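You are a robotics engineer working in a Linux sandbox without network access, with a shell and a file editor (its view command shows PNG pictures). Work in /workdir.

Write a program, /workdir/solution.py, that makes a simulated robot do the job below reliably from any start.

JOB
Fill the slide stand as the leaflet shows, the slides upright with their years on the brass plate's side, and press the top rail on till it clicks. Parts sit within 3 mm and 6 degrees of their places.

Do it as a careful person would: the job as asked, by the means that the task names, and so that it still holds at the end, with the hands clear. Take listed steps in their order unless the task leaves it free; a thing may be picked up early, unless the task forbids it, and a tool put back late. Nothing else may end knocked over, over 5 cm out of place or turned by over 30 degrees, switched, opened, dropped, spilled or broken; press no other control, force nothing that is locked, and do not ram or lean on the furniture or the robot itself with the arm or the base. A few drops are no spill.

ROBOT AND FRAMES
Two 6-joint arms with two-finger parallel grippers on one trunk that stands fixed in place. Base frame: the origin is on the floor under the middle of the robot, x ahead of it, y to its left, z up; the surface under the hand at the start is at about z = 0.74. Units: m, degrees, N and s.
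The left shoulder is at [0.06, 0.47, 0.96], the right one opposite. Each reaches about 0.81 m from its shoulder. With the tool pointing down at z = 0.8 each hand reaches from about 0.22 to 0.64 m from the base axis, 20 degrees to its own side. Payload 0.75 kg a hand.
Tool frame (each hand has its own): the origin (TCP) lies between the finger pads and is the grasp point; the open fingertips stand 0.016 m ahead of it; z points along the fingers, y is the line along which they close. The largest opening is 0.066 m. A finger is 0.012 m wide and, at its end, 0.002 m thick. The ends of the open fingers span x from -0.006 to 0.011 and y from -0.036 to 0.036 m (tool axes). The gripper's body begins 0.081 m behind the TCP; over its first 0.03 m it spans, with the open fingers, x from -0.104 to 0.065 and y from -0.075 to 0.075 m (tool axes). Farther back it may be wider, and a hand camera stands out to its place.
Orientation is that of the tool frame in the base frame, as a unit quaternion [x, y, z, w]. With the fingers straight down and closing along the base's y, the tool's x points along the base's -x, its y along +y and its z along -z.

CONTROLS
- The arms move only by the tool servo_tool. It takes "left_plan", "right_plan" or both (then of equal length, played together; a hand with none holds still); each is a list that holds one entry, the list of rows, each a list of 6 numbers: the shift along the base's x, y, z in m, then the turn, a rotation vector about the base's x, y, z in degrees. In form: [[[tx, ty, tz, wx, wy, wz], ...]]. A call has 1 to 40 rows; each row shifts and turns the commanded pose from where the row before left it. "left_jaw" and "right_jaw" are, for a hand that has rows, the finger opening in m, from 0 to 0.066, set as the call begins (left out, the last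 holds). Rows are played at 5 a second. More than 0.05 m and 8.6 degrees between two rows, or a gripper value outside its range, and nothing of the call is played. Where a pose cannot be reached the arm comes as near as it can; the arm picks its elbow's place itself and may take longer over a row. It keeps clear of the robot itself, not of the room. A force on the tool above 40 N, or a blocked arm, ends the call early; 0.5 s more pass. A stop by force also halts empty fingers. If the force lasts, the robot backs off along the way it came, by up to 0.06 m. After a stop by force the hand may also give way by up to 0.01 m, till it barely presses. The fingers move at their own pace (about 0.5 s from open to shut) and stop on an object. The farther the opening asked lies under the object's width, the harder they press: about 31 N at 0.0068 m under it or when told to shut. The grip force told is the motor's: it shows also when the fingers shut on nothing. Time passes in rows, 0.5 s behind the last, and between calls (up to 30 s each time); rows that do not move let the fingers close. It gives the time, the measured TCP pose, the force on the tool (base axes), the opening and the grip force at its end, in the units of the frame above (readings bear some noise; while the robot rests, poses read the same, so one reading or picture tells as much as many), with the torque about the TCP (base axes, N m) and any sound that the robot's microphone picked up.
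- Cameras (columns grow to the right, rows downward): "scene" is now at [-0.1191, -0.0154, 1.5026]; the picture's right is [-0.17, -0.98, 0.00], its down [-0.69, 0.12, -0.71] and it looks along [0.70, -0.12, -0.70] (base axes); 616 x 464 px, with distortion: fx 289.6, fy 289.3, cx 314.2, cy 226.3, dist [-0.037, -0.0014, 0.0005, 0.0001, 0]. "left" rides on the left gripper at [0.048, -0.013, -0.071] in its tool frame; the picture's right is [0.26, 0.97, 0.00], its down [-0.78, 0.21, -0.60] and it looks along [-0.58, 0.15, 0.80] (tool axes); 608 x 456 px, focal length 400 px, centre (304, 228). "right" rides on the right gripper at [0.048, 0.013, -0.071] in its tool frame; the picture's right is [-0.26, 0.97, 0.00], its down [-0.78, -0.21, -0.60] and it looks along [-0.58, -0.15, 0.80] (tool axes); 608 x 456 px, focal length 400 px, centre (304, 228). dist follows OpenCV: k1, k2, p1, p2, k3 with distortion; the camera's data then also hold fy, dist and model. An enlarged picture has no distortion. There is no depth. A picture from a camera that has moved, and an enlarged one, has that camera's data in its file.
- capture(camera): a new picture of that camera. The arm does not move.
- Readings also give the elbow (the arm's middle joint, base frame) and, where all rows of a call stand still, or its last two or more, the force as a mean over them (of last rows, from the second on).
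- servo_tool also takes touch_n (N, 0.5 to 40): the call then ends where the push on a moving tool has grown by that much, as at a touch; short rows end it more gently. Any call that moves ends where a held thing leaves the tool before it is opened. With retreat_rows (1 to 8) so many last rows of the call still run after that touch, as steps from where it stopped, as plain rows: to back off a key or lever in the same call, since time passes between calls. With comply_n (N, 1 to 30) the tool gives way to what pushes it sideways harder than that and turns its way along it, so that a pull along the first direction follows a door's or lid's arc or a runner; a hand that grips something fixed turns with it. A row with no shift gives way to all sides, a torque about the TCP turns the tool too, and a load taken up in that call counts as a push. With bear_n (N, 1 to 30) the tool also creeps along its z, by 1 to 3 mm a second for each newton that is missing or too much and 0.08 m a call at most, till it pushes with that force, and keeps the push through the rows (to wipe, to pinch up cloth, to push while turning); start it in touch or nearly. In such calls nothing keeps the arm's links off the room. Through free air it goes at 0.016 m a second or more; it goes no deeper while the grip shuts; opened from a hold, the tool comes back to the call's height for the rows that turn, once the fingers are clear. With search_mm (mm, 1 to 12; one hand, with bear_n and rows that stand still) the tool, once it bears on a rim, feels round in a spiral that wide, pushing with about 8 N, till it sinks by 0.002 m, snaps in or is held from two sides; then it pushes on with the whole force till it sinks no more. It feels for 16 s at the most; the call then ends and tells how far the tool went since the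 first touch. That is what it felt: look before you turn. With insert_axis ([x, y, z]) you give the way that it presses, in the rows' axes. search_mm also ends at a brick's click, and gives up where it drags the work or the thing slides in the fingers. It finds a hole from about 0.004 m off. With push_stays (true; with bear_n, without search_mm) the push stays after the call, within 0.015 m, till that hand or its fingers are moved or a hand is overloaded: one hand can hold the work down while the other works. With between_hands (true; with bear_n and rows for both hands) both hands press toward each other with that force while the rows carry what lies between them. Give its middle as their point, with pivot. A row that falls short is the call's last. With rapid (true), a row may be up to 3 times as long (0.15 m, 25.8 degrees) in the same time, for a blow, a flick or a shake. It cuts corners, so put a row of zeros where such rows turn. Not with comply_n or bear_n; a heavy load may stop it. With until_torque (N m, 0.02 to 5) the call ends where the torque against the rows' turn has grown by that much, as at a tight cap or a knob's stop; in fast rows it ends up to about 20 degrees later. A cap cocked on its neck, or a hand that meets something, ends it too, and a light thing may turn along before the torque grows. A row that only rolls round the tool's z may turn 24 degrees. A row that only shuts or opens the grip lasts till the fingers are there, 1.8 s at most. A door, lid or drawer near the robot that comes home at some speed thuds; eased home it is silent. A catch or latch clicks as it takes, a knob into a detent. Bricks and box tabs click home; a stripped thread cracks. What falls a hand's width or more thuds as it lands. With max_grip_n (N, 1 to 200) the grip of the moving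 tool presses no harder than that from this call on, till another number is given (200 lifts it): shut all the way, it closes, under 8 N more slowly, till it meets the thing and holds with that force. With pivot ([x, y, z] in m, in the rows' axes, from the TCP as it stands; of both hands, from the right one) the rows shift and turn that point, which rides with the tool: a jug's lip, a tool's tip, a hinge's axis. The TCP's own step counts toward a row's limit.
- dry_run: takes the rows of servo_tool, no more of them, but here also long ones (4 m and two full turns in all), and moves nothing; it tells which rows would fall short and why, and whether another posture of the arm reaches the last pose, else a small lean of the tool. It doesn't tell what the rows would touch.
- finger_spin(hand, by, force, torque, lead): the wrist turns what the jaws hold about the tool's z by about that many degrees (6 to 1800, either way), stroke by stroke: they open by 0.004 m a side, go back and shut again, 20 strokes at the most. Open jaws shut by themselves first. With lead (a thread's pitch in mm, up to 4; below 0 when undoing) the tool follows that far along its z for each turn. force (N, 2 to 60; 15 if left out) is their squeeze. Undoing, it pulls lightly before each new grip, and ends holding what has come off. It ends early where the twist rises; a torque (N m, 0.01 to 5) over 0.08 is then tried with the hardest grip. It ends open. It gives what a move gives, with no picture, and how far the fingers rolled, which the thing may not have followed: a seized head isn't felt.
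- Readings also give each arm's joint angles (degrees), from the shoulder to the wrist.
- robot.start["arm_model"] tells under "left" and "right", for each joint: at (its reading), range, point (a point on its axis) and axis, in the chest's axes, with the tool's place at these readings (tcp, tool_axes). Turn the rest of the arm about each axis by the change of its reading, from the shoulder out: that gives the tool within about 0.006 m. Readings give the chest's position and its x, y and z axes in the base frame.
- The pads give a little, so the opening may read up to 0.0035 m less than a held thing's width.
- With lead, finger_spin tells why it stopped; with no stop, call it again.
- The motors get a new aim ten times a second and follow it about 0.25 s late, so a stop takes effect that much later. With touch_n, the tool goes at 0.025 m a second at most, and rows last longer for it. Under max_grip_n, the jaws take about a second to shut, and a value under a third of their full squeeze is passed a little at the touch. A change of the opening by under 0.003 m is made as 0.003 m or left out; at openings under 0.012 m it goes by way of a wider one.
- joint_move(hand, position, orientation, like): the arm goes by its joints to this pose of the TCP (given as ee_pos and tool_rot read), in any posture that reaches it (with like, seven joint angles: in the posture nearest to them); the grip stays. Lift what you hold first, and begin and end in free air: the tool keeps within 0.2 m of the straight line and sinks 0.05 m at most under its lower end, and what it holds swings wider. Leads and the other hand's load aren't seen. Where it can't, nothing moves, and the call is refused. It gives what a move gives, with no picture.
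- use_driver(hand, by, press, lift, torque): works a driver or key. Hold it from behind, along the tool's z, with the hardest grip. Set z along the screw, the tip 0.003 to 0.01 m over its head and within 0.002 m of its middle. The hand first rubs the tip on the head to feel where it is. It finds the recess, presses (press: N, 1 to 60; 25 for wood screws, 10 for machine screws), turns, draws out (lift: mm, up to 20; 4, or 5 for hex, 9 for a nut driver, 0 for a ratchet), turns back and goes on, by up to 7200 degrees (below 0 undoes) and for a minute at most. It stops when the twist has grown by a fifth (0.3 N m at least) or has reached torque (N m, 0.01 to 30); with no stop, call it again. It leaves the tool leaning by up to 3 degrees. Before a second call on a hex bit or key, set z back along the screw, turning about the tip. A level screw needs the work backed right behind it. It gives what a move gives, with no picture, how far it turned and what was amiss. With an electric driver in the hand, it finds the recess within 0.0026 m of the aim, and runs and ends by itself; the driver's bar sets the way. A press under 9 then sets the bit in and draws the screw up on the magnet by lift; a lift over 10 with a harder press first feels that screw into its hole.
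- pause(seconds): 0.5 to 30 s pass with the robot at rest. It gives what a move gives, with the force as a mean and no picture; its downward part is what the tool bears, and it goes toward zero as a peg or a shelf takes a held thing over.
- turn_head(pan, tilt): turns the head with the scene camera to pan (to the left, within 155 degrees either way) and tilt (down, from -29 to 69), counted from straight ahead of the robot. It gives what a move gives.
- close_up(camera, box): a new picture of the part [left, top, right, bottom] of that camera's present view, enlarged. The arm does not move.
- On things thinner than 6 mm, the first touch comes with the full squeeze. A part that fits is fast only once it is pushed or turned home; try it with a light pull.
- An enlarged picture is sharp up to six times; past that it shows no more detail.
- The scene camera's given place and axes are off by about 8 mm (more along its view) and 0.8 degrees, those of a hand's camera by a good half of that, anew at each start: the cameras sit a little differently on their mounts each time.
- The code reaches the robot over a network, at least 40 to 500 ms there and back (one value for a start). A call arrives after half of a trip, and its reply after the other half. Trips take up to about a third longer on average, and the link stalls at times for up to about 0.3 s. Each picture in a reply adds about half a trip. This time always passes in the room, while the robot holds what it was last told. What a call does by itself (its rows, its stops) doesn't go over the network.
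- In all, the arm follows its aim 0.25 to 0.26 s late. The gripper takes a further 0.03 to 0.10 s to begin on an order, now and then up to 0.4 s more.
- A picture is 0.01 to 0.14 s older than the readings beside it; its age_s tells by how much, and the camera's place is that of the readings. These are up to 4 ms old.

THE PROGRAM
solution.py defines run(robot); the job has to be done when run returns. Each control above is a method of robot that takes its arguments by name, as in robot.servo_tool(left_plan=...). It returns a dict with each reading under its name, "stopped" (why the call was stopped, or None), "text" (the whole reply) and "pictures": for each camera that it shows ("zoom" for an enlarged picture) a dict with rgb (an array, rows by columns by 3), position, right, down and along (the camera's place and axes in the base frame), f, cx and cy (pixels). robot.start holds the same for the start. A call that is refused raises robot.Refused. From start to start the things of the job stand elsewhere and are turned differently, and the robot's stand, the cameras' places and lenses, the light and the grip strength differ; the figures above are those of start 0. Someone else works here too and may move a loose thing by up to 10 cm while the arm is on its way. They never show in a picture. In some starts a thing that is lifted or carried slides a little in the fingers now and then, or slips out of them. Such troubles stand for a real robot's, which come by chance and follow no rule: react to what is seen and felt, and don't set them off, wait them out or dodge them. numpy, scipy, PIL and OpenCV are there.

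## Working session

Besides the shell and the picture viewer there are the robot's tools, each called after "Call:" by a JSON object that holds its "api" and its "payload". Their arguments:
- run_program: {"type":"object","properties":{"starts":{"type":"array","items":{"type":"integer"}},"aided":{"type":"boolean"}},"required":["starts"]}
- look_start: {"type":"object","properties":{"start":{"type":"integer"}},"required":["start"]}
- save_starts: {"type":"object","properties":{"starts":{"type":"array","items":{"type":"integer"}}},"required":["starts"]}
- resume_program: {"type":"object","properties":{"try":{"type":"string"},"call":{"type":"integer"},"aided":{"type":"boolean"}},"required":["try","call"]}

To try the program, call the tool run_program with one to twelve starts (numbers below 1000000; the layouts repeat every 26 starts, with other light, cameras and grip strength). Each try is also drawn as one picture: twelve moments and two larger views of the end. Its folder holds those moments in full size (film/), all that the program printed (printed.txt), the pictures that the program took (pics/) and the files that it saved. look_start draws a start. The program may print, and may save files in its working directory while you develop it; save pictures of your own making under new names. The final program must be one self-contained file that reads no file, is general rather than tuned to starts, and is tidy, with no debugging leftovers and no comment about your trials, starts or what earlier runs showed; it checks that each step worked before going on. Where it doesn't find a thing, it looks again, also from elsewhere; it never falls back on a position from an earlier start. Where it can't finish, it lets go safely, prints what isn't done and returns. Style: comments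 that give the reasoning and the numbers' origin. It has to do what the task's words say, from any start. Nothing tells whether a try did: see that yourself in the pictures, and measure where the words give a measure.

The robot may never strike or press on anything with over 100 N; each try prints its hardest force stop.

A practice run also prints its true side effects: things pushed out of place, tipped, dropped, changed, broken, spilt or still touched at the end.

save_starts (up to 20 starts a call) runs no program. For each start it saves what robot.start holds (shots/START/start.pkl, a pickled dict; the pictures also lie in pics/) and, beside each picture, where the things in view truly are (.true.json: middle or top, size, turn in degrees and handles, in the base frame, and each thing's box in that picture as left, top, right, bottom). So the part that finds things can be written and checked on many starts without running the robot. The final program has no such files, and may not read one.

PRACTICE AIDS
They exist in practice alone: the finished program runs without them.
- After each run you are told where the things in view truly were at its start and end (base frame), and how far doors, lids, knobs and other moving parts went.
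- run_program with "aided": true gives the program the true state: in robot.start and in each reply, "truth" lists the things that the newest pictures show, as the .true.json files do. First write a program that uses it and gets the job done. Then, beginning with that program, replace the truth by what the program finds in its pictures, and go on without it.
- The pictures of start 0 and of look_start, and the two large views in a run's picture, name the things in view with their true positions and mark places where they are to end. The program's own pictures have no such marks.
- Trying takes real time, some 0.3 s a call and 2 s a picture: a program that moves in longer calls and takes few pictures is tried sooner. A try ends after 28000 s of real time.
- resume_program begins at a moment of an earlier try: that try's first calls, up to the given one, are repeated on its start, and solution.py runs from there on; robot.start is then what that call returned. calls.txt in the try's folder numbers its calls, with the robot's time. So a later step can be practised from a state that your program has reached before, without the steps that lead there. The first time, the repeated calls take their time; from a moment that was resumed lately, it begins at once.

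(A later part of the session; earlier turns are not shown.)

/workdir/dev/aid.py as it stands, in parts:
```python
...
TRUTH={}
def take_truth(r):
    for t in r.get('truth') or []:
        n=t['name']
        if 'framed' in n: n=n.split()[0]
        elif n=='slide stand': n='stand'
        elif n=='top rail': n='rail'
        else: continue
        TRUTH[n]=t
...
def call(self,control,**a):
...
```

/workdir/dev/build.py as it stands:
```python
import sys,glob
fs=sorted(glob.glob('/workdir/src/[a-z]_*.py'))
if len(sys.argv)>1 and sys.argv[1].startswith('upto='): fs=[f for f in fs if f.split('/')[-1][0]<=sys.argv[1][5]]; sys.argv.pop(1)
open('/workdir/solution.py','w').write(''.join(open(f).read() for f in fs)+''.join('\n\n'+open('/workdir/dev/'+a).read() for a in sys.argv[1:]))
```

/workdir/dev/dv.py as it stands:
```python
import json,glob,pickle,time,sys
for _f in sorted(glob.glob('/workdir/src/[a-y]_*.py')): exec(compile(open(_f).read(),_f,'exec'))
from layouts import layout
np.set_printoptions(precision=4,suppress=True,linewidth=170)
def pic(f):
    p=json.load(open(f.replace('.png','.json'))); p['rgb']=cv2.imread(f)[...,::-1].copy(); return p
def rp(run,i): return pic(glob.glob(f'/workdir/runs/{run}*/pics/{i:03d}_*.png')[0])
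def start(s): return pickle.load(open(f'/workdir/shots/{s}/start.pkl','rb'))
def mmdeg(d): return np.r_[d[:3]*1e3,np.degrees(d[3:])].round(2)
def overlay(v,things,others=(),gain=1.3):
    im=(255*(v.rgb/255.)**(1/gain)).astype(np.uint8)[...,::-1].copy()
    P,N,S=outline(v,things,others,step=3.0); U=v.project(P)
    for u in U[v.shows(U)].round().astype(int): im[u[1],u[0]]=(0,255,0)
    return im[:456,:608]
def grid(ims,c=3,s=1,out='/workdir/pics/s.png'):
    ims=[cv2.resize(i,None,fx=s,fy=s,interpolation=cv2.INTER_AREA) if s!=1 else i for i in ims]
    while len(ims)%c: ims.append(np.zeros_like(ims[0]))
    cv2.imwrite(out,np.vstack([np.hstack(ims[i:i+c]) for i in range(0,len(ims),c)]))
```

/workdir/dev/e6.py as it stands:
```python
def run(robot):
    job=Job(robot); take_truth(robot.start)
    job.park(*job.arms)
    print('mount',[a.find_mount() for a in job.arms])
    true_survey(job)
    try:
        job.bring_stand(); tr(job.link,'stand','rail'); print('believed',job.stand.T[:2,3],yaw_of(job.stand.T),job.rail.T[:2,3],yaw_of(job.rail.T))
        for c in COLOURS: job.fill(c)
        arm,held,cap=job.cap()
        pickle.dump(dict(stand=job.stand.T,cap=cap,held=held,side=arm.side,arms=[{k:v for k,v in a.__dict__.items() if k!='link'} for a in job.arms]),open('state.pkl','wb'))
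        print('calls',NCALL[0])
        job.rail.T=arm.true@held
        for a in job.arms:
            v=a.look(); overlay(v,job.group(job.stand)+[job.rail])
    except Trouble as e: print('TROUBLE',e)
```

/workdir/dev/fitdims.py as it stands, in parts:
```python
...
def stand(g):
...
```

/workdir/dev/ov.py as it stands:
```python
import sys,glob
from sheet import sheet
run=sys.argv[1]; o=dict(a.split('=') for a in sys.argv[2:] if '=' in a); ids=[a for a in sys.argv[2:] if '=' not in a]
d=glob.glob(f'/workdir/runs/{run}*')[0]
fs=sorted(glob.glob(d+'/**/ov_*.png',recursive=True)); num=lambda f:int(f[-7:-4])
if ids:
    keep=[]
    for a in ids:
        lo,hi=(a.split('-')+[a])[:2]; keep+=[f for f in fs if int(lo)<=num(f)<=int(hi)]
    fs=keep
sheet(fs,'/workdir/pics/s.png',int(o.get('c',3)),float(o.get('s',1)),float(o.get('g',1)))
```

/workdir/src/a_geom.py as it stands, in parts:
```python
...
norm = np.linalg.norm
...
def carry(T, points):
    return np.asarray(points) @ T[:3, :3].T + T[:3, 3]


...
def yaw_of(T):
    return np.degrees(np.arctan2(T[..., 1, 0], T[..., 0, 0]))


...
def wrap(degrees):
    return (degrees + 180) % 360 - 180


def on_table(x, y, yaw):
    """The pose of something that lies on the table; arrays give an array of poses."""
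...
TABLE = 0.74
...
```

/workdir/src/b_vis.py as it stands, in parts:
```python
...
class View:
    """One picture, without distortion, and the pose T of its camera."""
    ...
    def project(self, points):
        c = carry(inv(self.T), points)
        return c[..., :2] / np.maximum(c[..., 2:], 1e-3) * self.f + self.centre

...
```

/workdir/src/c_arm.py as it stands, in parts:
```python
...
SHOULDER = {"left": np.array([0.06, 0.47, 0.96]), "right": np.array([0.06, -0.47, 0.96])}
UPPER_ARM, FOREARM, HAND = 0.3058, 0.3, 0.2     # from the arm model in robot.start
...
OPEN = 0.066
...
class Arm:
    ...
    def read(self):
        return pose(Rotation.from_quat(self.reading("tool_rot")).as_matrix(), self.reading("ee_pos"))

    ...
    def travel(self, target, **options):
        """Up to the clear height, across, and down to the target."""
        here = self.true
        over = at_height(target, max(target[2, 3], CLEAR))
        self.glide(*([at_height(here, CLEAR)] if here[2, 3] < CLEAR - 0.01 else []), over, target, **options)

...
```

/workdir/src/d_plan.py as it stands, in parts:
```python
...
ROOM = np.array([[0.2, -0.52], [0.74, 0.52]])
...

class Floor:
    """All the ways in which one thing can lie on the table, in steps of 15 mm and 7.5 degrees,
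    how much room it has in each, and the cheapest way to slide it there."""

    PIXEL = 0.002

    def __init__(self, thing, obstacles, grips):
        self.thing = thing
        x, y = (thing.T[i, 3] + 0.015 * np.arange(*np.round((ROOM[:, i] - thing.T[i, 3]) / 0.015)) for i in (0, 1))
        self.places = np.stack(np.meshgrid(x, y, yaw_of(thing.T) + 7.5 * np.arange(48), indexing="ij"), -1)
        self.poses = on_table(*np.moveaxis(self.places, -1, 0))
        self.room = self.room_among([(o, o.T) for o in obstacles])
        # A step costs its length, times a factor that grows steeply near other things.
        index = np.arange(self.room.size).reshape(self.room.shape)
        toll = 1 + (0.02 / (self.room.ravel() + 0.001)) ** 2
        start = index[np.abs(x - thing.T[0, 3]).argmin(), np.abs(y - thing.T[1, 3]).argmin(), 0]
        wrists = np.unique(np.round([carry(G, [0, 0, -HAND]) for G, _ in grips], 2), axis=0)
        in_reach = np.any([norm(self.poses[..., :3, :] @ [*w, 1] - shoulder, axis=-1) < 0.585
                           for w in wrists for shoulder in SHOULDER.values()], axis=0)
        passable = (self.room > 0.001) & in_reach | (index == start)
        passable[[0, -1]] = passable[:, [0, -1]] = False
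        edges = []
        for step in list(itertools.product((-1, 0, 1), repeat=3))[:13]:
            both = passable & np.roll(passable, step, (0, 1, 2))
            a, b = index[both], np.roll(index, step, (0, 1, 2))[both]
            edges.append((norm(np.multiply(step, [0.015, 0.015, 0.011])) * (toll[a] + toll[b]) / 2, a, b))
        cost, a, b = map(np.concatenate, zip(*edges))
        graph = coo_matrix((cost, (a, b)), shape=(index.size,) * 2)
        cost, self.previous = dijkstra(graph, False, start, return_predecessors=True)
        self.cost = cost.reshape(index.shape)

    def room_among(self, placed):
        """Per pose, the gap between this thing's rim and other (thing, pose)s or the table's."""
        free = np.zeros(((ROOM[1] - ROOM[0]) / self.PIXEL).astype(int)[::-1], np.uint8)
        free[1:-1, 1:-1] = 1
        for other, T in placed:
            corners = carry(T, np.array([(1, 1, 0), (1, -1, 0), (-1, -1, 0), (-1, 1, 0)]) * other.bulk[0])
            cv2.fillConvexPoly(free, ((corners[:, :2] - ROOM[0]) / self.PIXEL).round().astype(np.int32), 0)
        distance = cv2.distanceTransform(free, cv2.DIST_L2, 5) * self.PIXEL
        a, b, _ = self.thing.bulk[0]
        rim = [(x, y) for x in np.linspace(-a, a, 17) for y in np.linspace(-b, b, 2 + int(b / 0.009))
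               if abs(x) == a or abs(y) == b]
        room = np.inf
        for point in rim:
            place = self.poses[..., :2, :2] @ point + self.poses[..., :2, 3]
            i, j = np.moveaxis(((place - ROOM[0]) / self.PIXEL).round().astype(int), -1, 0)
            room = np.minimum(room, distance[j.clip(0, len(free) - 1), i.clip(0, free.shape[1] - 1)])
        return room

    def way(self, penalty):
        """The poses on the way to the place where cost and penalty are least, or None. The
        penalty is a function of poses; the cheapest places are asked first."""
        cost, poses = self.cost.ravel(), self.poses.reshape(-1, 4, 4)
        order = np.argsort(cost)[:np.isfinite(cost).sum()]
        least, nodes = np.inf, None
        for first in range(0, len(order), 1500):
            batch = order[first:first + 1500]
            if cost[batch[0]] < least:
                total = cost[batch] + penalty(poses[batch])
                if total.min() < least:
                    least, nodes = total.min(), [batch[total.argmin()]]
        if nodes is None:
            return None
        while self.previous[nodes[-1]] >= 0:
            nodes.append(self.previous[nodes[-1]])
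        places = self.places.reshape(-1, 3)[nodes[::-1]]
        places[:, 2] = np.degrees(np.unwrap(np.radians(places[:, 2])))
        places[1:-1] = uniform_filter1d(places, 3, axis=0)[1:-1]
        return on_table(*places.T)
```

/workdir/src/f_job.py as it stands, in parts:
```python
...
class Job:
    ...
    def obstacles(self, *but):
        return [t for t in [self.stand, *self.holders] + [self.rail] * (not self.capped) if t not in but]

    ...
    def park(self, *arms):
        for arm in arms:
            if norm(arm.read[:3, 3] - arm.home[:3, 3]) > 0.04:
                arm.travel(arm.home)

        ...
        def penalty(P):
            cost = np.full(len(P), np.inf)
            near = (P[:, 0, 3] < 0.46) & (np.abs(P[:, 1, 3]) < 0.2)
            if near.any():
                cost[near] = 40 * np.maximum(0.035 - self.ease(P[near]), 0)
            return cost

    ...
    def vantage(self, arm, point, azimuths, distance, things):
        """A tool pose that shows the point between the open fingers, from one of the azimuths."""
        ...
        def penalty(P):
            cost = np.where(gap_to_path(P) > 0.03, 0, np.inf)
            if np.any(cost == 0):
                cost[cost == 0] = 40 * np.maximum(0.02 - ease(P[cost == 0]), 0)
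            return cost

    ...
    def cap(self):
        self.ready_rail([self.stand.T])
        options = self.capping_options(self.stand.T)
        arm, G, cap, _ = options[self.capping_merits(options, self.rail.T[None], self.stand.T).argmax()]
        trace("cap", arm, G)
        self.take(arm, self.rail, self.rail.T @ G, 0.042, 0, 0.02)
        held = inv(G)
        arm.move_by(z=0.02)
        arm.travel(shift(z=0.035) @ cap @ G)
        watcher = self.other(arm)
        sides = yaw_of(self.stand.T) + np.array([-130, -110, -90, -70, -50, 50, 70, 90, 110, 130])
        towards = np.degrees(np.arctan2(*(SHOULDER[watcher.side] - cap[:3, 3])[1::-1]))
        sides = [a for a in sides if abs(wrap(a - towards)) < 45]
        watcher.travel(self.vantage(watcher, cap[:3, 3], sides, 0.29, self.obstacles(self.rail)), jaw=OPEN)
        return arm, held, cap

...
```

```bash
cd /workdir; python3 - <<'E'
s=open('src/d_plan.py').read()
a=s.index('class Floor'); b=s.index('    def way(')
s=s[:a]+'''class Floor:
    """All the ways in which one thing can lie on the table, in steps of 15 mm and 7.5 degrees,
    and the cheapest way to slide it to each of them."""

    def __init__(self, thing, obstacles, grips):
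        self.x, self.y = (p + 0.015 * np.arange(*np.round((ends - p) / 0.015)) for p, ends in zip(thing.T[:2, 3], ROOM.T))
        self.yaw = yaw_of(thing.T) + 7.5 * np.arange(48)
        self.places = np.stack(np.meshgrid(self.x, self.y, self.yaw, indexing="ij"), -1)
        room = self.room(thing, obstacles)
        in_reach = False
        for wrist in np.unique(np.round([carry(G, [0, 0, -HAND]) for G, _ in grips], 2), axis=0):
            x, y, z = self.where(wrist)
            for sx, sy, sz in SHOULDER.values():
                in_reach = in_reach | ((x - sx) ** 2 + (y - sy) ** 2 < 0.585 ** 2 - (z - sz) ** 2)
        index = np.arange(room.size).reshape(room.shape)
        start = index[np.abs(self.x - thing.T[0, 3]).argmin(), np.abs(self.y - thing.T[1, 3]).argmin(), 0]
        passable = (room > 0.001) & in_reach | (index == start)
        passable[[0, -1]] = passable[:, [0, -1]] = False
        # A step costs its length, times a toll that grows steeply near other things.
        toll, edges = 1 + (0.02 / (room.ravel() + 0.001)) ** 2, []
        for step in list(itertools.product((-1, 0, 1), repeat=3))[:13]:
            both = passable & np.roll(passable, step, (0, 1, 2))
            a, b = index[both], np.roll(index, step, (0, 1, 2))[both]
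            edges.append((norm(np.multiply(step, [0.015, 0.015, 0.011])) * (toll[a] + toll[b]) / 2, a, b))
        cost, a, b = map(np.concatenate, zip(*edges))
        graph = coo_matrix((cost, (a, b)), shape=(index.size,) * 2)
        self.cost, self.previous = dijkstra(graph, False, start, return_predecessors=True)

    def where(self, point):
        """x, y and z of a point of the thing, as arrays that broadcast over all places."""
        x, y, z = (on_table(0, 0, self.yaw)[:, :3] @ [*point, 1]).T
        return self.x[:, None, None] + x, self.y[:, None] + y, z

    def room(self, thing, obstacles, pixel=0.002):
        """Per place, the gap between the thing's rim and the obstacles or the table's rim."""
        free = np.zeros(((ROOM[1] - ROOM[0]) / pixel).astype(int)[::-1], np.uint8)
        free[1:-1, 1:-1] = 1
        for other in obstacles:
            corners = carry(other.T, np.array([(1, 1, 0), (1, -1, 0), (-1, -1, 0), (-1, 1, 0)]) * other.bulk[0])
            cv2.fillConvexPoly(free, ((corners[:, :2] - ROOM[0]) / pixel).round().astype(np.int32), 0)
        distance = cv2.distanceTransform(free, cv2.DIST_L2, 5).T * pixel
        (a, b, _), room = thing.bulk[0], np.inf
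        for x, y in itertools.product(np.linspace(-a, a, 17), np.linspace(-b, b, 2 + int(b / 0.009))):
            if abs(x) == a or abs(y) == b:
                cells = zip(self.where((x, y, 0)), ROOM[0], distance.shape)
                room = np.minimum(room, distance[tuple(((p - low) / pixel).round().astype(int).clip(0, n - 1) for p, low, n in cells)])
        return room

'''+s[b:]
s=s.replace('''        cost, poses = self.cost.ravel(), self.poses.reshape(-1, 4, 4)
        order = np.argsort(cost)[:np.isfinite(cost).sum()]
''','''        places = self.places.reshape(-1, 3)
        order = np.argsort(self.cost)[:np.isfinite(self.cost).sum()]
''').replace("if cost[batch[0]] < least","if self.cost[batch[0]] < least").replace("total = cost[batch] + penalty(poses[batch])","total = self.cost[batch] + penalty(on_table(*places[batch].T))").replace("places = self.places.reshape(-1, 3)[nodes[::-1]]","places = places[nodes[::-1]]")
open('src/d_plan.py','w').write(s)
E
cd dev; (python3 sim.py $(seq 0 12) > /tmp/s1.txt &  python3 sim.py $(seq 13 25) > /tmp/s2.txt; wait); cat /tmp/s1.txt /tmp/s2.txt
```

```text
0 ok ['r11', 's21', 's15', 's7', 'off 0.005 -0'] [ 0.333 -0.063] -175 worst 0.008 6 s
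1 ok ['r5', 's13', 's13', 'off 0.000 -0'] [0.362 0.054] 17 worst 0.008 4 s
2 ok ['s10', 'r2', 's10', 'off 0.000 -0'] [0.338 0.089] -51 worst 0.008 3 s
3 ok ['s13', 'r4', 's13', 'off 0.000 0'] [ 0.341 -0.142] -161 worst 0.008 3 s
4 ok ['r8', 's13', 's13', 'off 0.000 -0'] [0.373 0.104] -18 worst 0.008 2 s
5 ok ['r6', 's14', 's14', 'off 0.000 -0'] [0.354 0.1  ] 8 worst 0.008 4 s
6 ok ['r5', 's14', 's14', 'off 0.000 -0'] [0.381 0.122] -23 worst 0.008 2 s
7 ok ['r7', 's18', 's16', 's2', 'off 0.005 15'] [0.336 0.053] 6 worst 0.006 4 s
8 ok ['r6', 's14', 's10', 's4', 'off 0.015 -8'] [0.38  0.078] 12 worst 0.008 3 s
9 ok ['r4', 's19', 's11', 's4', 's3', 'off 0.005 15'] [ 0.355 -0.069] 175 worst 0.008 4 s
10 ok ['s13', 'r3', 's13', 'off 0.000 -0'] [ 0.291 -0.01 ] 90 worst 0.008 4 s
11 ok ['r9', 's14', 's14', 'off 0.000 -0'] [0.343 0.048] 8 worst 0.008 4 s
12 ok ['s7', 's7', 'off 0.000 -0'] [0.289 0.006] 92 worst 0.008 2 s
13 ok ['s8', 's8', 'off 0.000 -0'] [0.376 0.084] 6 worst 0.008 3 s
14 ok ['r6', 's23', 's23', 'off 0.000 -0'] [ 0.359 -0.115] -176 worst 0.009 4 s
15 ok ['s14', 's14', 'off 0.000 -0'] [0.334 0.058] 2 worst 0.008 4 sTraceback (most recent call last):
  File "/workdir/dev/sim.py", line 45, in <module>
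    arm,held,cap=job.cap()
                 ~~~~~~~^^
  File "/workdir/src/f_job.py", line 305, in cap
    watcher.travel(self.vantage(watcher, cap[:3, 3], sides, 0.29, self.obstacles(self.rail)), jaw=OPEN)
                   ~~~~~~~~~~~~^^^^^^^^^^^^^^^^^^^^^^^^^^^^^^^^^^^^^^^^^^^^^^^^^^^^^^^^^^^^^
  File "/workdir/src/f_job.py", line 228, in vantage
    room = np.minimum(arm.slack(poses), body_clearance(poses, things) - 0.02)
                      ~~~~~~~~~^^^^^^^
  File "/workdir/src/c_arm.py", line 129, in slack
    error = self.error(np.reshape(T, (-1, 4, 4))[0])
                       ~~~~~~~~~~~~~~~~~~~~~~~~~^^^
IndexError: index 0 is out of bounds for axis 0 with size 0
```

```bash
cd /workdir; python3 - <<'E'
s=open('src/f_job.py').read()
a=s.index('        sides = yaw_of(self.stand.T)'); b=s.index('        return arm, held, cap')
s=s[:a]+'''        own, others = (np.degrees(np.arctan2(*(SHOULDER[a.side] - cap[:3, 3])[1::-1])) for a in (watcher, arm))
        sides = yaw_of(self.stand.T) + np.array([-135, -120, -105, -90, -75, -60, -45, 45, 60, 75, 90, 105, 120, 135])
        sides = sorted(sides, key=lambda a: abs(wrap(a - own)) + 2 * max(100 - abs(wrap(a - others)), 0))[:3]
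        watcher.travel(self.vantage(watcher, cap[:3, 3], sides, 0.29, self.obstacles(self.rail)), jaw=OPEN)
'''+s[b:]
open('src/f_job.py','w').write(s)
E
cd dev; (python3 sim.py $(seq 16 20) > /tmp/s1.txt &  python3 sim.py $(seq 21 25) > /tmp/s2.txt; wait); cat /tmp/s1.txt /tmp/s2.txt; cd ..; python3 dev/build.py aid.py e6.py
```

```text
16 ok ['s8', 's8', 'off 0.000 -0'] [0.314 0.   ] 120 worst 0.008 3 s
17 ok ['r2', 's17', 's17', 'off 0.000 0'] [ 0.339 -0.058] -180 worst 0.008 4 s
18 ok ['r11', 's15', 's15', 'off 0.000 0'] [ 0.353 -0.059] 162 worst 0.008 4 s
19 ok ['r9', 's11', 's11', 'off 0.000 0'] [ 0.383 -0.121] -154 worst 0.008 3 s
20 ok ['r4', 's13', 's13', 'off 0.000 -0'] [0.359 0.074] -3 worst 0.008 3 s
21 ok ['s6', 'r2', 'r3', 's6', 'off 0.000 -0'] [0.341 0.06 ] 0 worst 0.008 4 s
22 ok ['r8', 's14', 's12', 's3', 'off 0.000 0'] [ 0.37  -0.107] -151 worst 0.008 4 s
23 ok ['s16', 'r3', 's16', 'off 0.000 0'] [ 0.337 -0.049] 174 worst 0.008 5 s
24 ok ['r5', 's9', 's9', 'off 0.000 -0'] [0.371 0.102] -13 worst 0.017 4 s
25 ok ['r3', 's7', 's7', 'off 0.000 -0'] [ 0.33  -0.058] 177 worst 0.01 2 s
```

Call:
{"api": "run_program", "payload": {"starts": [13,4], "aided": true}}

```text
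start 13: the program ran to its end; ended at 14 s after 7 calls; force stops 0; side effects: none; picture: runs/010_start13/film.png
truly, at the start (base frame, m): slide stand middle [0.481, 0.009, 0.806], turned -39.0 degrees; red framed slide middle [0.375, -0.268, 0.773], turned -114.0 degrees; yellow framed slide middle [0.631, 0.272, 0.773], turned -93.0 degrees; blue framed slide middle [0.563, 0.314, 0.773], turned -93.0 degrees; green framed slide middle [0.454, -0.262, 0.773], turned -114.0 degrees; white framed slide middle [0.406, -0.199, 0.773], turned -114.0 degrees; purple framed slide middle [0.559, 0.238, 0.773], turned -93.0 degrees; top rail middle [0.407, 0.279, 0.749], turned 93.0 degrees; slide holder middle [0.596, 0.274, 0.749], turned -93.0 degrees; slide holder middle [0.422, -0.248, 0.749], turned -114.0 degrees
truly, at the end (base frame, m): slide stand middle [0.553, 0.005, 0.806], turned -38.0 degrees; red framed slide middle [0.375, -0.268, 0.773], turned -114.0 degrees; yellow framed slide middle [0.631, 0.272, 0.773], turned -93.0 degrees; blue framed slide middle [0.563, 0.314, 0.773], turned -93.0 degrees; green framed slide middle [0.454, -0.262, 0.773], turned -114.0 degrees; white framed slide middle [0.406, -0.199, 0.773], turned -114.0 degrees; purple framed slide middle [0.559, 0.238, 0.773], turned -93.0 degrees; top rail middle [0.407, 0.279, 0.749], turned 93.0 degrees; slide holder middle [0.422, -0.248, 0.749], turned -114.0 degrees; slide holder middle [0.596, 0.274, 0.749], turned -93.0 degrees; slide leaflet middle [0.791, -0.019, 0.873], turned -87.0 degrees
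mount [True, True]
  5 shove stand left x -0.03 z-axis [ 0.26  0.   -0.97] y-axis [0. 1. 0.] 8/8 [0.481 0.009] -39 -> [0.376 0.084] 6
  7 ov0 locate stand 0.32/231 [ 4.8 -3.1  1.3 -2.4 -0.   2.5]
TROUBLE the stand is not where it was

start 4: the program ran to its end; ended at 41 s after 20 calls; force stops 0; side effects: none; picture: runs/010_start4/film.png
truly, at the start (base frame, m): slide stand middle [0.553, 0.074, 0.806], turned -93.0 degrees; red framed slide middle [0.541, -0.193, 0.773], turned -90.0 degrees; yellow framed slide middle [0.631, 0.322, 0.773], turned -86.0 degrees; blue framed slide middle [0.558, 0.354, 0.773], turned -86.0 degrees; green framed slide middle [0.611, -0.155, 0.773], turned -90.0 degrees; white framed slide middle [0.541, -0.117, 0.773], turned -90.0 degrees; purple framed slide middle [0.564, 0.278, 0.773], turned -86.0 degrees; top rail middle [0.398, 0.178, 0.749], turned 142.0 degrees; slide holder middle [0.596, 0.319, 0.749], turned -86.0 degrees; slide holder middle [0.576, -0.155, 0.749], turned -90.0 degrees
truly, at the end (base frame, m): slide stand middle [0.636, 0.084, 0.806], turned -94.0 degrees; red framed slide middle [0.541, -0.193, 0.773], turned -90.0 degrees; yellow framed slide middle [0.631, 0.322, 0.773], turned -86.0 degrees; blue framed slide middle [0.558, 0.354, 0.773], turned -86.0 degrees; green framed slide middle [0.611, -0.155, 0.773], turned -90.0 degrees; white framed slide middle [0.541, -0.117, 0.773], turned -90.0 degrees; purple framed slide middle [0.564, 0.278, 0.773], turned -86.0 degrees; top rail middle [0.379, 0.284, 0.749], turned 178.0 degrees; slide holder middle [0.596, 0.319, 0.749], turned -86.0 degrees; slide leaflet middle [0.809, 0.011, 0.873], turned -98.0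 degrees; slide holder middle [0.576, -0.155, 0.749], turned -90.0 degrees
mount [True, True]
  5 shove rail left x -0.003 z-axis [ 0.  0. -1.] y-axis [-0. -1.  0.] 8/8 [0.398 0.178] 142 -> [0.383 0.283] 180
  7 ov0 locate rail 1.00/117 [ 0.1 -0.   0.3  1.1  1.7 -5. ]
  9 ov1 locate rail 1.00/210 [-0.1  1.4  0.1 -0.9 -0.2 -0.2]
 16 ov2 after drag rail 1.00/185 [-0.6 -1.7  0.1  1.2  1.1  0.1]
 16 shove stand left x -0.03 z-axis [ 0.    0.26 -0.97] y-axis [ 1. -0.  0.] 13/13 [0.553 0.074] -93 -> [0.373 0.119] -26
 18 ov3 locate stand 0.81/333 [-0.9 -4.2  1.5 -3.7 -1.1  1.7]
 20 ov4 locate stand 0.02/348 [-1.3 -0.4 -0.3 -0.2 -0.1  0.9]
TROUBLE the stand is not where it was
```

```bash
cd /workdir/dev; python3 ov.py 010_start4 
```

```text
(no output)
```

View /workdir/pics/s.png

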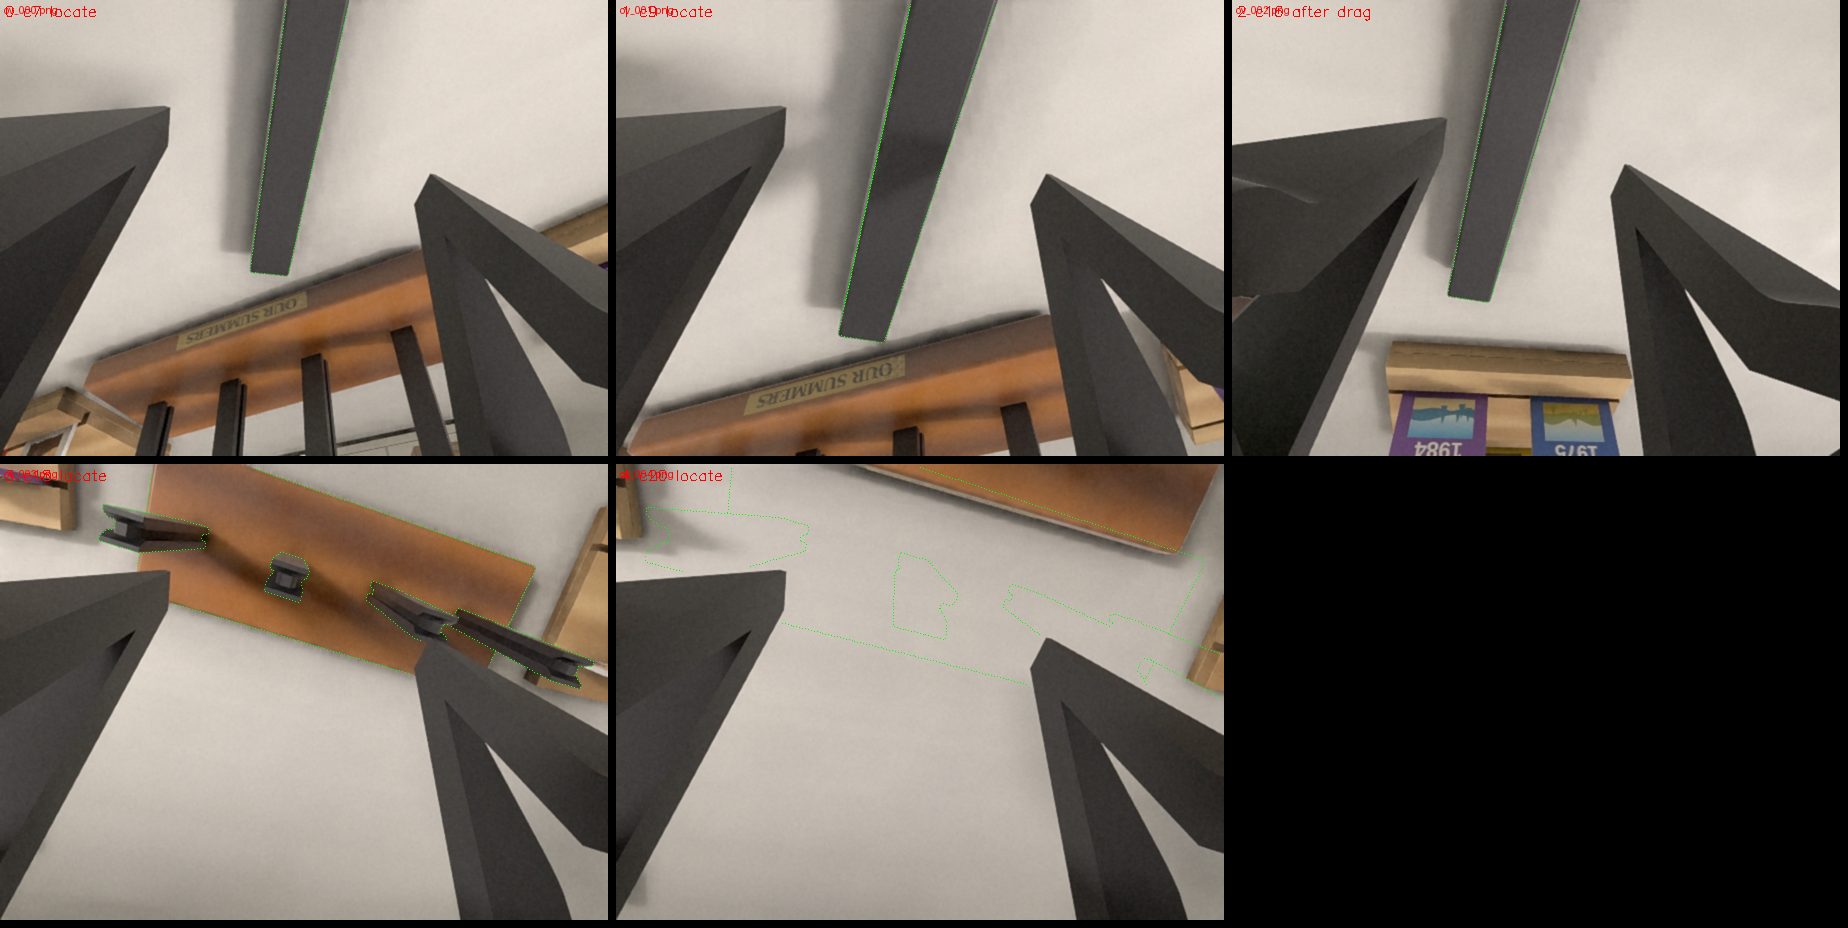

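```bash
cd /workdir; cat > dev/e7.py <<'E'
def zoom(link,v,points):
    u=v.project(points); lo,hi=u.min(0),u.max(0); half=max((hi-lo)/v.size)*v.size/2
    mid=np.clip((lo+hi)/2,half,v.size-half)
    return link.call('close_up',camera='scene',box=[int(round(x)) for x in (*(mid-half),*(mid+half))])['pictures']['zoom']
def run(robot):
    job=Job(robot); take_truth(robot.start); link=job.link
    job.park(*job.arms)
    link.call('turn_head',pan=0,tilt=52)
    p=link.call('capture',camera='scene')['pictures']['scene']; v=View(p,np.zeros(3))
    zoom(link,v,np.array([(x,y,TABLE) for x in ROOM[:,0] for y in ROOM[:,1]]))
    T=TRUTH
    ps=[np.array(T['stand']['centre']),np.array(T['rail']['centre'])]+[(np.array(T[a]['centre'])+T[b]['centre'])/2 for a,b in (('yellow','blue'),('green','red'))]
    for c,r in zip(ps,(0.14,0.12,0.12,0.12)):
        zoom(link,v,c+r*np.vstack([np.eye(3),-np.eye(3)])*[1,1,0.7])
E
python3 dev/build.py aid.py e7.py
```

```text
(no output)
```

Call:
{"api": "run_program", "payload": {"starts": [0,1,2,3,5,7,9,12,14,17,21,23], "aided": true}}

```text
start 0: the program ran to its end; ended at 8 s after 9 calls; force stops 0; side effects: none; picture: runs/011_start0/film.png
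truly, at the start (base frame, m): slide stand middle [0.588, -0.123, 0.806], turned -40.0 degrees; red framed slide middle [0.524, -0.38, 0.773], turned -111.0 degrees; yellow framed slide middle [0.466, 0.135, 0.773], turned -123.0 degrees; blue framed slide middle [0.428, 0.205, 0.773], turned -123.0 degrees; green framed slide middle [0.603, -0.37, 0.773], turned -111.0 degrees; white framed slide middle [0.552, -0.309, 0.773], turned -111.0 degrees; purple framed slide middle [0.387, 0.141, 0.773], turned -123.0 degrees; top rail middle [0.351, -0.113, 0.749], turned 37.0 degrees; slide holder middle [0.437, 0.154, 0.749], turned -123.0 degrees
truly, at the end (base frame, m): slide stand middle [0.588, -0.123, 0.806], turned -40.0 degrees; red framed slide middle [0.524, -0.38, 0.773], turned -111.0 degrees; yellow framed slide middle [0.466, 0.135, 0.773], turned -123.0 degrees; blue framed slide middle [0.428, 0.205, 0.773], turned -123.0 degrees; green framed slide middle [0.603, -0.37, 0.773], turned -111.0 degrees; white framed slide middle [0.552, -0.309, 0.773], turned -111.0 degrees; purple framed slide middle [0.387, 0.141, 0.773], turned -123.0 degrees; top rail middle [0.351, -0.113, 0.749], turned 37.0 degrees; slide holder middle [0.571, -0.357, 0.749], turned -111.0 degrees

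start 1: the program ran to its end; ended at 12 s after 9 calls; force stops 0; side effects: none; picture: runs/011_start1/film.png
truly, at the start (base frame, m): slide stand middle [0.542, -0.006, 0.806], turned 40.0 degrees; red framed slide middle [0.502, -0.353, 0.773], turned -102.0 degrees; yellow framed slide middle [0.557, 0.221, 0.773], turned -118.0 degrees; blue framed slide middle [0.513, 0.287, 0.773], turned -118.0 degrees; green framed slide middle [0.579, -0.33, 0.773], turned -102.0 degrees; white framed slide middle [0.518, -0.278, 0.773], turned -102.0 degrees; purple framed slide middle [0.478, 0.22, 0.773], turned -118.0 degrees; top rail middle [0.357, 0.14, 0.749], turned -105.0 degrees; slide holder middle [0.526, 0.237, 0.749], turned -118.0 degrees; slide holder middle [0.544, -0.323, 0.749], turned -102.0 degrees
truly, at the end (base frame, m): slide stand middle [0.542, -0.006, 0.806], turned 40.0 degrees; red framed slide middle [0.502, -0.353, 0.773], turned -102.0 degrees; yellow framed slide middle [0.557, 0.221, 0.773], turned -118.0 degrees; blue framed slide middle [0.513, 0.287, 0.773], turned -118.0 degrees; green framed slide middle [0.579, -0.33, 0.773], turned -102.0 degrees; white framed slide middle [0.518, -0.278, 0.773], turned -102.0 degrees; purple framed slide middle [0.478, 0.22, 0.773], turned -118.0 degrees; top rail middle [0.357, 0.14, 0.749], turned -105.0 degrees; slide holder middle [0.544, -0.323, 0.749], turned -102.0 degrees; slide holder middle [0.526, 0.237, 0.749], turned -118.0 degrees

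start 2: the program ran to its end; ended at 8 s after 9 calls; force stops 0; side effects: none; picture: runs/011_start2/film.png
truly, at the start (base frame, m): slide stand middle [0.428, 0.104, 0.806], turned -118.0 degrees; red framed slide middle [0.413, -0.228, 0.773], turned -102.0 degrees; yellow framed slide middle [0.456, 0.337, 0.773], turned -122.0 degrees; blue framed slide middle [0.416, 0.407, 0.773], turned -122.0 degrees; green framed slide middle [0.49, -0.206, 0.773], turned -102.0 degrees; white framed slide middle [0.43, -0.154, 0.773], turned -102.0 degrees; purple framed slide middle [0.376, 0.342, 0.773], turned -122.0 degrees; top rail middle [0.58, 0.005, 0.749], turned -76.0 degrees; slide holder middle [0.426, 0.356, 0.749], turned -122.0 degrees; slide holder middle [0.456, -0.199, 0.749], turned -102.0 degrees
truly, at the end (base frame, m): slide stand middle [0.428, 0.104, 0.806], turned -118.0 degrees; red framed slide middle [0.413, -0.228, 0.773], turned -102.0 degrees; yellow framed slide middle [0.456, 0.337, 0.773], turned -122.0 degrees; blue framed slide middle [0.416, 0.407, 0.773], turned -122.0 degrees; green framed slide middle [0.49, -0.206, 0.773], turned -102.0 degrees; white framed slide middle [0.43, -0.154, 0.773], turned -102.0 degrees; purple framed slide middle [0.376, 0.342, 0.773], turned -122.0 degrees; top rail middle [0.58, 0.005, 0.749], turned -76.0 degrees; slide holder middle [0.426, 0.356, 0.749], turned -122.0 degrees; slide holder middle [0.456, -0.199, 0.749], turned -102.0 degrees

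start 3: the program ran to its end; ended at 7 s after 9 calls; force stops 0; side effects: none; picture: runs/011_start3/film.png
truly, at the start (base frame, m): slide stand middle [0.356, -0.142, 0.806], turned 109.0 degrees; red framed slide middle [0.565, -0.216, 0.773], turned -98.0 degrees; yellow framed slide middle [0.556, 0.316, 0.773], turned -71.0 degrees; blue framed slide middle [0.477, 0.329, 0.773], turned -71.0 degrees; green framed slide middle [0.64, -0.188, 0.773], turned -98.0 degrees; white framed slide middle [0.576, -0.141, 0.773], turned -98.0 degrees; purple framed slide middle [0.502, 0.257, 0.773], turned -71.0 degrees; top rail middle [0.374, 0.203, 0.749], turned -97.0 degrees; slide holder middle [0.523, 0.305, 0.749], turned -71.0 degrees; slide holder middle [0.605, -0.183, 0.749], turned -98.0 degrees
truly, at the end (base frame, m): slide stand middle [0.356, -0.142, 0.806], turned 109.0 degrees; red framed slide middle [0.565, -0.216, 0.773], turned -98.0 degrees; yellow framed slide middle [0.556, 0.316, 0.773], turned -71.0 degrees; blue framed slide middle [0.477, 0.329, 0.773], turned -71.0 degrees; green framed slide middle [0.64, -0.188, 0.773], turned -98.0 degrees; white framed slide middle [0.576, -0.141, 0.773], turned -98.0 degrees; purple framed slide middle [0.502, 0.257, 0.773], turned -71.0 degrees; top rail middle [0.374, 0.203, 0.749], turned -97.0 degrees; slide holder middle [0.523, 0.305, 0.749], turned -71.0 degrees

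start 5: the program ran to its end; ended at 8 s after 9 calls; force stops 0; side effects: none; picture: runs/011_start5/film.png
truly, at the start (base frame, m): slide stand middle [0.549, -0.02, 0.806], turned 46.0 degrees; red framed slide middle [0.47, -0.307, 0.773], turned -104.0 degrees; yellow framed slide middle [0.614, 0.254, 0.773], turned -58.0 degrees; blue framed slide middle [0.534, 0.249, 0.773], turned -58.0 degrees; green framed slide middle [0.547, -0.287, 0.773], turned -104.0 degrees; white framed slide middle [0.489, -0.233, 0.773], turned -104.0 degrees; purple framed slide middle [0.574, 0.185, 0.773], turned -58.0 degrees; top rail middle [0.383, 0.199, 0.749], turned 103.0 degrees; slide holder middle [0.513, -0.279, 0.749], turned -104.0 degrees; slide holder middle [0.584, 0.235, 0.749], turned -58.0 degrees
truly, at the end (base frame, m): slide stand middle [0.549, -0.02, 0.806], turned 46.0 degrees; red framed slide middle [0.47, -0.307, 0.773], turned -104.0 degrees; yellow framed slide middle [0.614, 0.254, 0.773], turned -58.0 degrees; blue framed slide middle [0.534, 0.249, 0.773], turned -58.0 degrees; green framed slide middle [0.547, -0.287, 0.773], turned -104.0 degrees; white framed slide middle [0.489, -0.233, 0.773], turned -104.0 degrees; purple framed slide middle [0.574, 0.185, 0.773], turned -58.0 degrees; top rail middle [0.383, 0.199, 0.749], turned 103.0 degrees; slide holder middle [0.513, -0.279, 0.749], turned -104.0 degrees

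start 7: the program ran to its end; ended at 7 s after 9 calls; force stops 0; side effects: none; picture: runs/011_start7/film.png
truly, at the start (base frame, m): slide stand middle [0.576, 0.053, 0.806], turned -107.0 degrees; red framed slide middle [0.456, -0.248, 0.773], turned -59.0 degrees; yellow framed slide middle [0.575, 0.319, 0.773], turned -112.0 degrees; blue framed slide middle [0.524, 0.38, 0.773], turned -112.0 degrees; green framed slide middle [0.497, -0.179, 0.773], turned -59.0 degrees; white framed slide middle [0.417, -0.183, 0.773], turned -59.0 degrees; purple framed slide middle [0.496, 0.31, 0.773], turned -112.0 degrees; top rail middle [0.391, 0.167, 0.749], turned 114.0 degrees; slide holder middle [0.467, -0.197, 0.749], turned -59.0 degrees; slide holder middle [0.543, 0.332, 0.749], turned -112.0 degrees
truly, at the end (base frame, m): slide stand middle [0.576, 0.053, 0.806], turned -107.0 degrees; red framed slide middle [0.456, -0.248, 0.773], turned -59.0 degrees; yellow framed slide middle [0.575, 0.319, 0.773], turned -112.0 degrees; blue framed slide middle [0.524, 0.38, 0.773], turned -112.0 degrees; green framed slide middle [0.497, -0.179, 0.773], turned -59.0 degrees; white framed slide middle [0.417, -0.183, 0.773], turned -59.0 degrees; purple framed slide middle [0.496, 0.31, 0.773], turned -112.0 degrees; top rail middle [0.391, 0.167, 0.749], turned 114.0 degrees; slide holder middle [0.543, 0.332, 0.749], turned -112.0 degrees; slide holder middle [0.467, -0.197, 0.749], turned -59.0 degrees

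start 9: the program ran to its end; ended at 7 s after 9 calls; force stops 0; side effects: none; picture: runs/011_start9/film.png
truly, at the start (base frame, m): slide stand middle [0.565, -0.099, 0.806], turned 85.0 degrees; red framed slide middle [0.395, -0.276, 0.773], turned -90.0 degrees; yellow framed slide middle [0.562, 0.174, 0.773], turned -88.0 degrees; blue framed slide middle [0.491, 0.209, 0.773], turned -88.0 degrees; green framed slide middle [0.465, -0.238, 0.773], turned -90.0 degrees; white framed slide middle [0.394, -0.2, 0.773], turned -90.0 degrees; purple framed slide middle [0.494, 0.133, 0.773], turned -88.0 degrees; top rail middle [0.398, 0.108, 0.749], turned 90.0 degrees; slide holder middle [0.43, -0.238, 0.749], turned -90.0 degrees; slide holder middle [0.528, 0.172, 0.749], turned -88.0 degrees
truly, at the end (base frame, m): slide stand middle [0.565, -0.099, 0.806], turned 85.0 degrees; red framed slide middle [0.395, -0.276, 0.773], turned -90.0 degrees; yellow framed slide middle [0.562, 0.174, 0.773], turned -88.0 degrees; blue framed slide middle [0.491, 0.209, 0.773], turned -88.0 degrees; green framed slide middle [0.465, -0.238, 0.773], turned -90.0 degrees; white framed slide middle [0.394, -0.2, 0.773], turned -90.0 degrees; purple framed slide middle [0.494, 0.133, 0.773], turned -88.0 degrees; top rail middle [0.398, 0.108, 0.749], turned 90.0 degrees; slide holder middle [0.43, -0.238, 0.749], turned -90.0 degrees

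start 12: the program ran to its end; ended at 12 s after 9 calls; force stops 0; side effects: none; picture: runs/011_start12/film.png
truly, at the start (base frame, m): slide stand middle [0.379, 0.036, 0.806], turned 85.0 degrees; red framed slide middle [0.584, -0.28, 0.773], turned -71.0 degrees; yellow framed slide middle [0.597, 0.213, 0.773], turned -120.0 degrees; blue framed slide middle [0.556, 0.281, 0.773], turned -120.0 degrees; green framed slide middle [0.638, -0.221, 0.773], turned -71.0 degrees; white framed slide middle [0.56, -0.208, 0.773], turned -71.0 degrees; purple framed slide middle [0.518, 0.215, 0.773], turned -120.0 degrees; top rail middle [0.553, -0.026, 0.749], turned 75.0 degrees; slide holder middle [0.605, -0.232, 0.749], turned -71.0 degrees
truly, at the end (base frame, m): slide stand middle [0.379, 0.036, 0.806], turned 85.0 degrees; red framed slide middle [0.584, -0.28, 0.773], turned -71.0 degrees; yellow framed slide middle [0.597, 0.213, 0.773], turned -120.0 degrees; blue framed slide middle [0.556, 0.281, 0.773], turned -120.0 degrees; green framed slide middle [0.638, -0.221, 0.773], turned -71.0 degrees; white framed slide middle [0.56, -0.208, 0.773], turned -71.0 degrees; purple framed slide middle [0.518, 0.215, 0.773], turned -120.0 degrees; top rail middle [0.553, -0.026, 0.749], turned 75.0 degrees

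start 14: the program ran to its end; ended at 10 s after 9 calls; force stops 0; side effects: none; picture: runs/011_start14/film.png
truly, at the start (base frame, m): slide stand middle [0.584, -0.13, 0.806], turned 34.0 degrees; red framed slide middle [0.503, -0.377, 0.773], turned -123.0 degrees; yellow framed slide middle [0.493, 0.098, 0.773], turned -72.0 degrees; blue framed slide middle [0.415, 0.112, 0.773], turned -72.0 degrees; green framed slide middle [0.582, -0.383, 0.773], turned -123.0 degrees; white framed slide middle [0.544, -0.314, 0.773], turned -123.0 degrees; purple framed slide middle [0.439, 0.04, 0.773], turned -72.0 degrees; top rail middle [0.374, -0.222, 0.749], turned -86.0 degrees; slide holder middle [0.46, 0.087, 0.749], turned -72.0 degrees; slide holder middle [0.553, -0.364, 0.749], turned -123.0 degrees
truly, at the end (base frame, m): slide stand middle [0.584, -0.13, 0.806], turned 34.0 degrees; red framed slide middle [0.503, -0.377, 0.773], turned -123.0 degrees; yellow framed slide middle [0.493, 0.098, 0.773], turned -72.0 degrees; blue framed slide middle [0.415, 0.112, 0.773], turned -72.0 degrees; green framed slide middle [0.582, -0.383, 0.773], turned -123.0 degrees; white framed slide middle [0.544, -0.314, 0.773], turned -123.0 degrees; purple framed slide middle [0.439, 0.04, 0.773], turned -72.0 degrees; top rail middle [0.374, -0.222, 0.749], turned -86.0 degrees; slide holder middle [0.553, -0.364, 0.749], turned -123.0 degrees

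start 17: the program ran to its end; ended at 8 s after 9 calls; force stops 0; side effects: none; picture: runs/011_start17/film.png
truly, at the start (base frame, m): slide stand middle [0.579, -0.148, 0.806], turned -105.0 degrees; red framed slide middle [0.488, -0.426, 0.773], turned -105.0 degrees; yellow framed slide middle [0.421, 0.119, 0.773], turned -118.0 degrees; blue framed slide middle [0.377, 0.185, 0.773], turned -118.0 degrees; green framed slide middle [0.565, -0.407, 0.773], turned -105.0 degrees; white framed slide middle [0.507, -0.353, 0.773], turned -105.0 degrees; purple framed slide middle [0.342, 0.118, 0.773], turned -118.0 degrees; top rail middle [0.358, -0.239, 0.749], turned -5.0 degrees; slide holder middle [0.39, 0.135, 0.749], turned -118.0 degrees; slide holder middle [0.532, -0.398, 0.749], turned -105.0 degrees
truly, at the end (base frame, m): slide stand middle [0.579, -0.148, 0.806], turned -105.0 degrees; red framed slide middle [0.488, -0.426, 0.773], turned -105.0 degrees; yellow framed slide middle [0.421, 0.119, 0.773], turned -118.0 degrees; blue framed slide middle [0.377, 0.185, 0.773], turned -118.0 degrees; green framed slide middle [0.565, -0.407, 0.773], turned -105.0 degrees; white framed slide middle [0.507, -0.353, 0.773], turned -105.0 degrees; purple framed slide middle [0.342, 0.118, 0.773], turned -118.0 degrees; top rail middle [0.358, -0.239, 0.749], turned -5.0 degrees; slide holder middle [0.532, -0.398, 0.749], turned -105.0 degrees; slide holder middle [0.39, 0.135, 0.749], turned -118.0 degrees

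start 21: the program ran to its end; ended at 8 s after 9 calls; force stops 0; side effects: none; picture: runs/011_start21/film.png
truly, at the start (base frame, m): slide stand middle [0.401, -0.015, 0.806], turned -7.0 degrees; red framed slide middle [0.514, -0.287, 0.773], turned -125.0 degrees; yellow framed slide middle [0.546, 0.248, 0.773], turned -63.0 degrees; blue framed slide middle [0.466, 0.251, 0.773], turned -63.0 degrees; green framed slide middle [0.593, -0.296, 0.773], turned -125.0 degrees; white framed slide middle [0.557, -0.225, 0.773], turned -125.0 degrees; purple framed slide middle [0.5, 0.183, 0.773], turned -63.0 degrees; top rail middle [0.601, 0.012, 0.749], turned 106.0 degrees; slide holder middle [0.514, 0.232, 0.749], turned -63.0 degrees; slide holder middle [0.564, -0.276, 0.749], turned -125.0 degrees
truly, at the end (base frame, m): slide stand middle [0.401, -0.015, 0.806], turned -7.0 degrees; red framed slide middle [0.514, -0.287, 0.773], turned -125.0 degrees; yellow framed slide middle [0.546, 0.248, 0.773], turned -63.0 degrees; blue framed slide middle [0.466, 0.251, 0.773], turned -63.0 degrees; green framed slide middle [0.593, -0.296, 0.773], turned -125.0 degrees; white framed slide middle [0.557, -0.225, 0.773], turned -125.0 degrees; purple framed slide middle [0.5, 0.183, 0.773], turned -63.0 degrees; top rail middle [0.601, 0.012, 0.749], turned 106.0 degrees; slide holder middle [0.514, 0.232, 0.749], turned -63.0 degrees

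start 23: the program ran to its end; ended at 11 s after 9 calls; force stops 0; side effects: none; picture: runs/011_start23/film.png
truly, at the start (base frame, m): slide stand middle [0.427, -0.034, 0.806], turned -74.0 degrees; red framed slide middle [0.488, -0.377, 0.773], turned -67.0 degrees; yellow framed slide middle [0.482, 0.198, 0.773], turned -126.0 degrees; blue framed slide middle [0.448, 0.27, 0.773], turned -126.0 degrees; green framed slide middle [0.538, -0.314, 0.773], turned -67.0 degrees; white framed slide middle [0.459, -0.306, 0.773], turned -67.0 degrees; purple framed slide middle [0.403, 0.208, 0.773], turned -126.0 degrees; top rail middle [0.673, -0.304, 0.749], turned 85.0 degrees; slide holder middle [0.454, 0.218, 0.749], turned -126.0 degrees; slide holder middle [0.506, -0.328, 0.749], turned -67.0 degrees
truly, at the end (base frame, m): slide stand middle [0.427, -0.034, 0.806], turned -74.0 degrees; red framed slide middle [0.488, -0.377, 0.773], turned -67.0 degrees; yellow framed slide middle [0.482, 0.198, 0.773], turned -126.0 degrees; blue framed slide middle [0.448, 0.27, 0.773], turned -126.0 degrees; green framed slide middle [0.538, -0.314, 0.773], turned -67.0 degrees; white framed slide middle [0.459, -0.306, 0.773], turned -67.0 degrees; purple framed slide middle [0.403, 0.208, 0.773], turned -126.0 degrees; top rail middle [0.673, -0.304, 0.749], turned 85.0 degrees; slide holder middle [0.506, -0.328, 0.749], turned -67.0 degrees; slide holder middle [0.454, 0.218, 0.749], turned -126.0 degrees
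```

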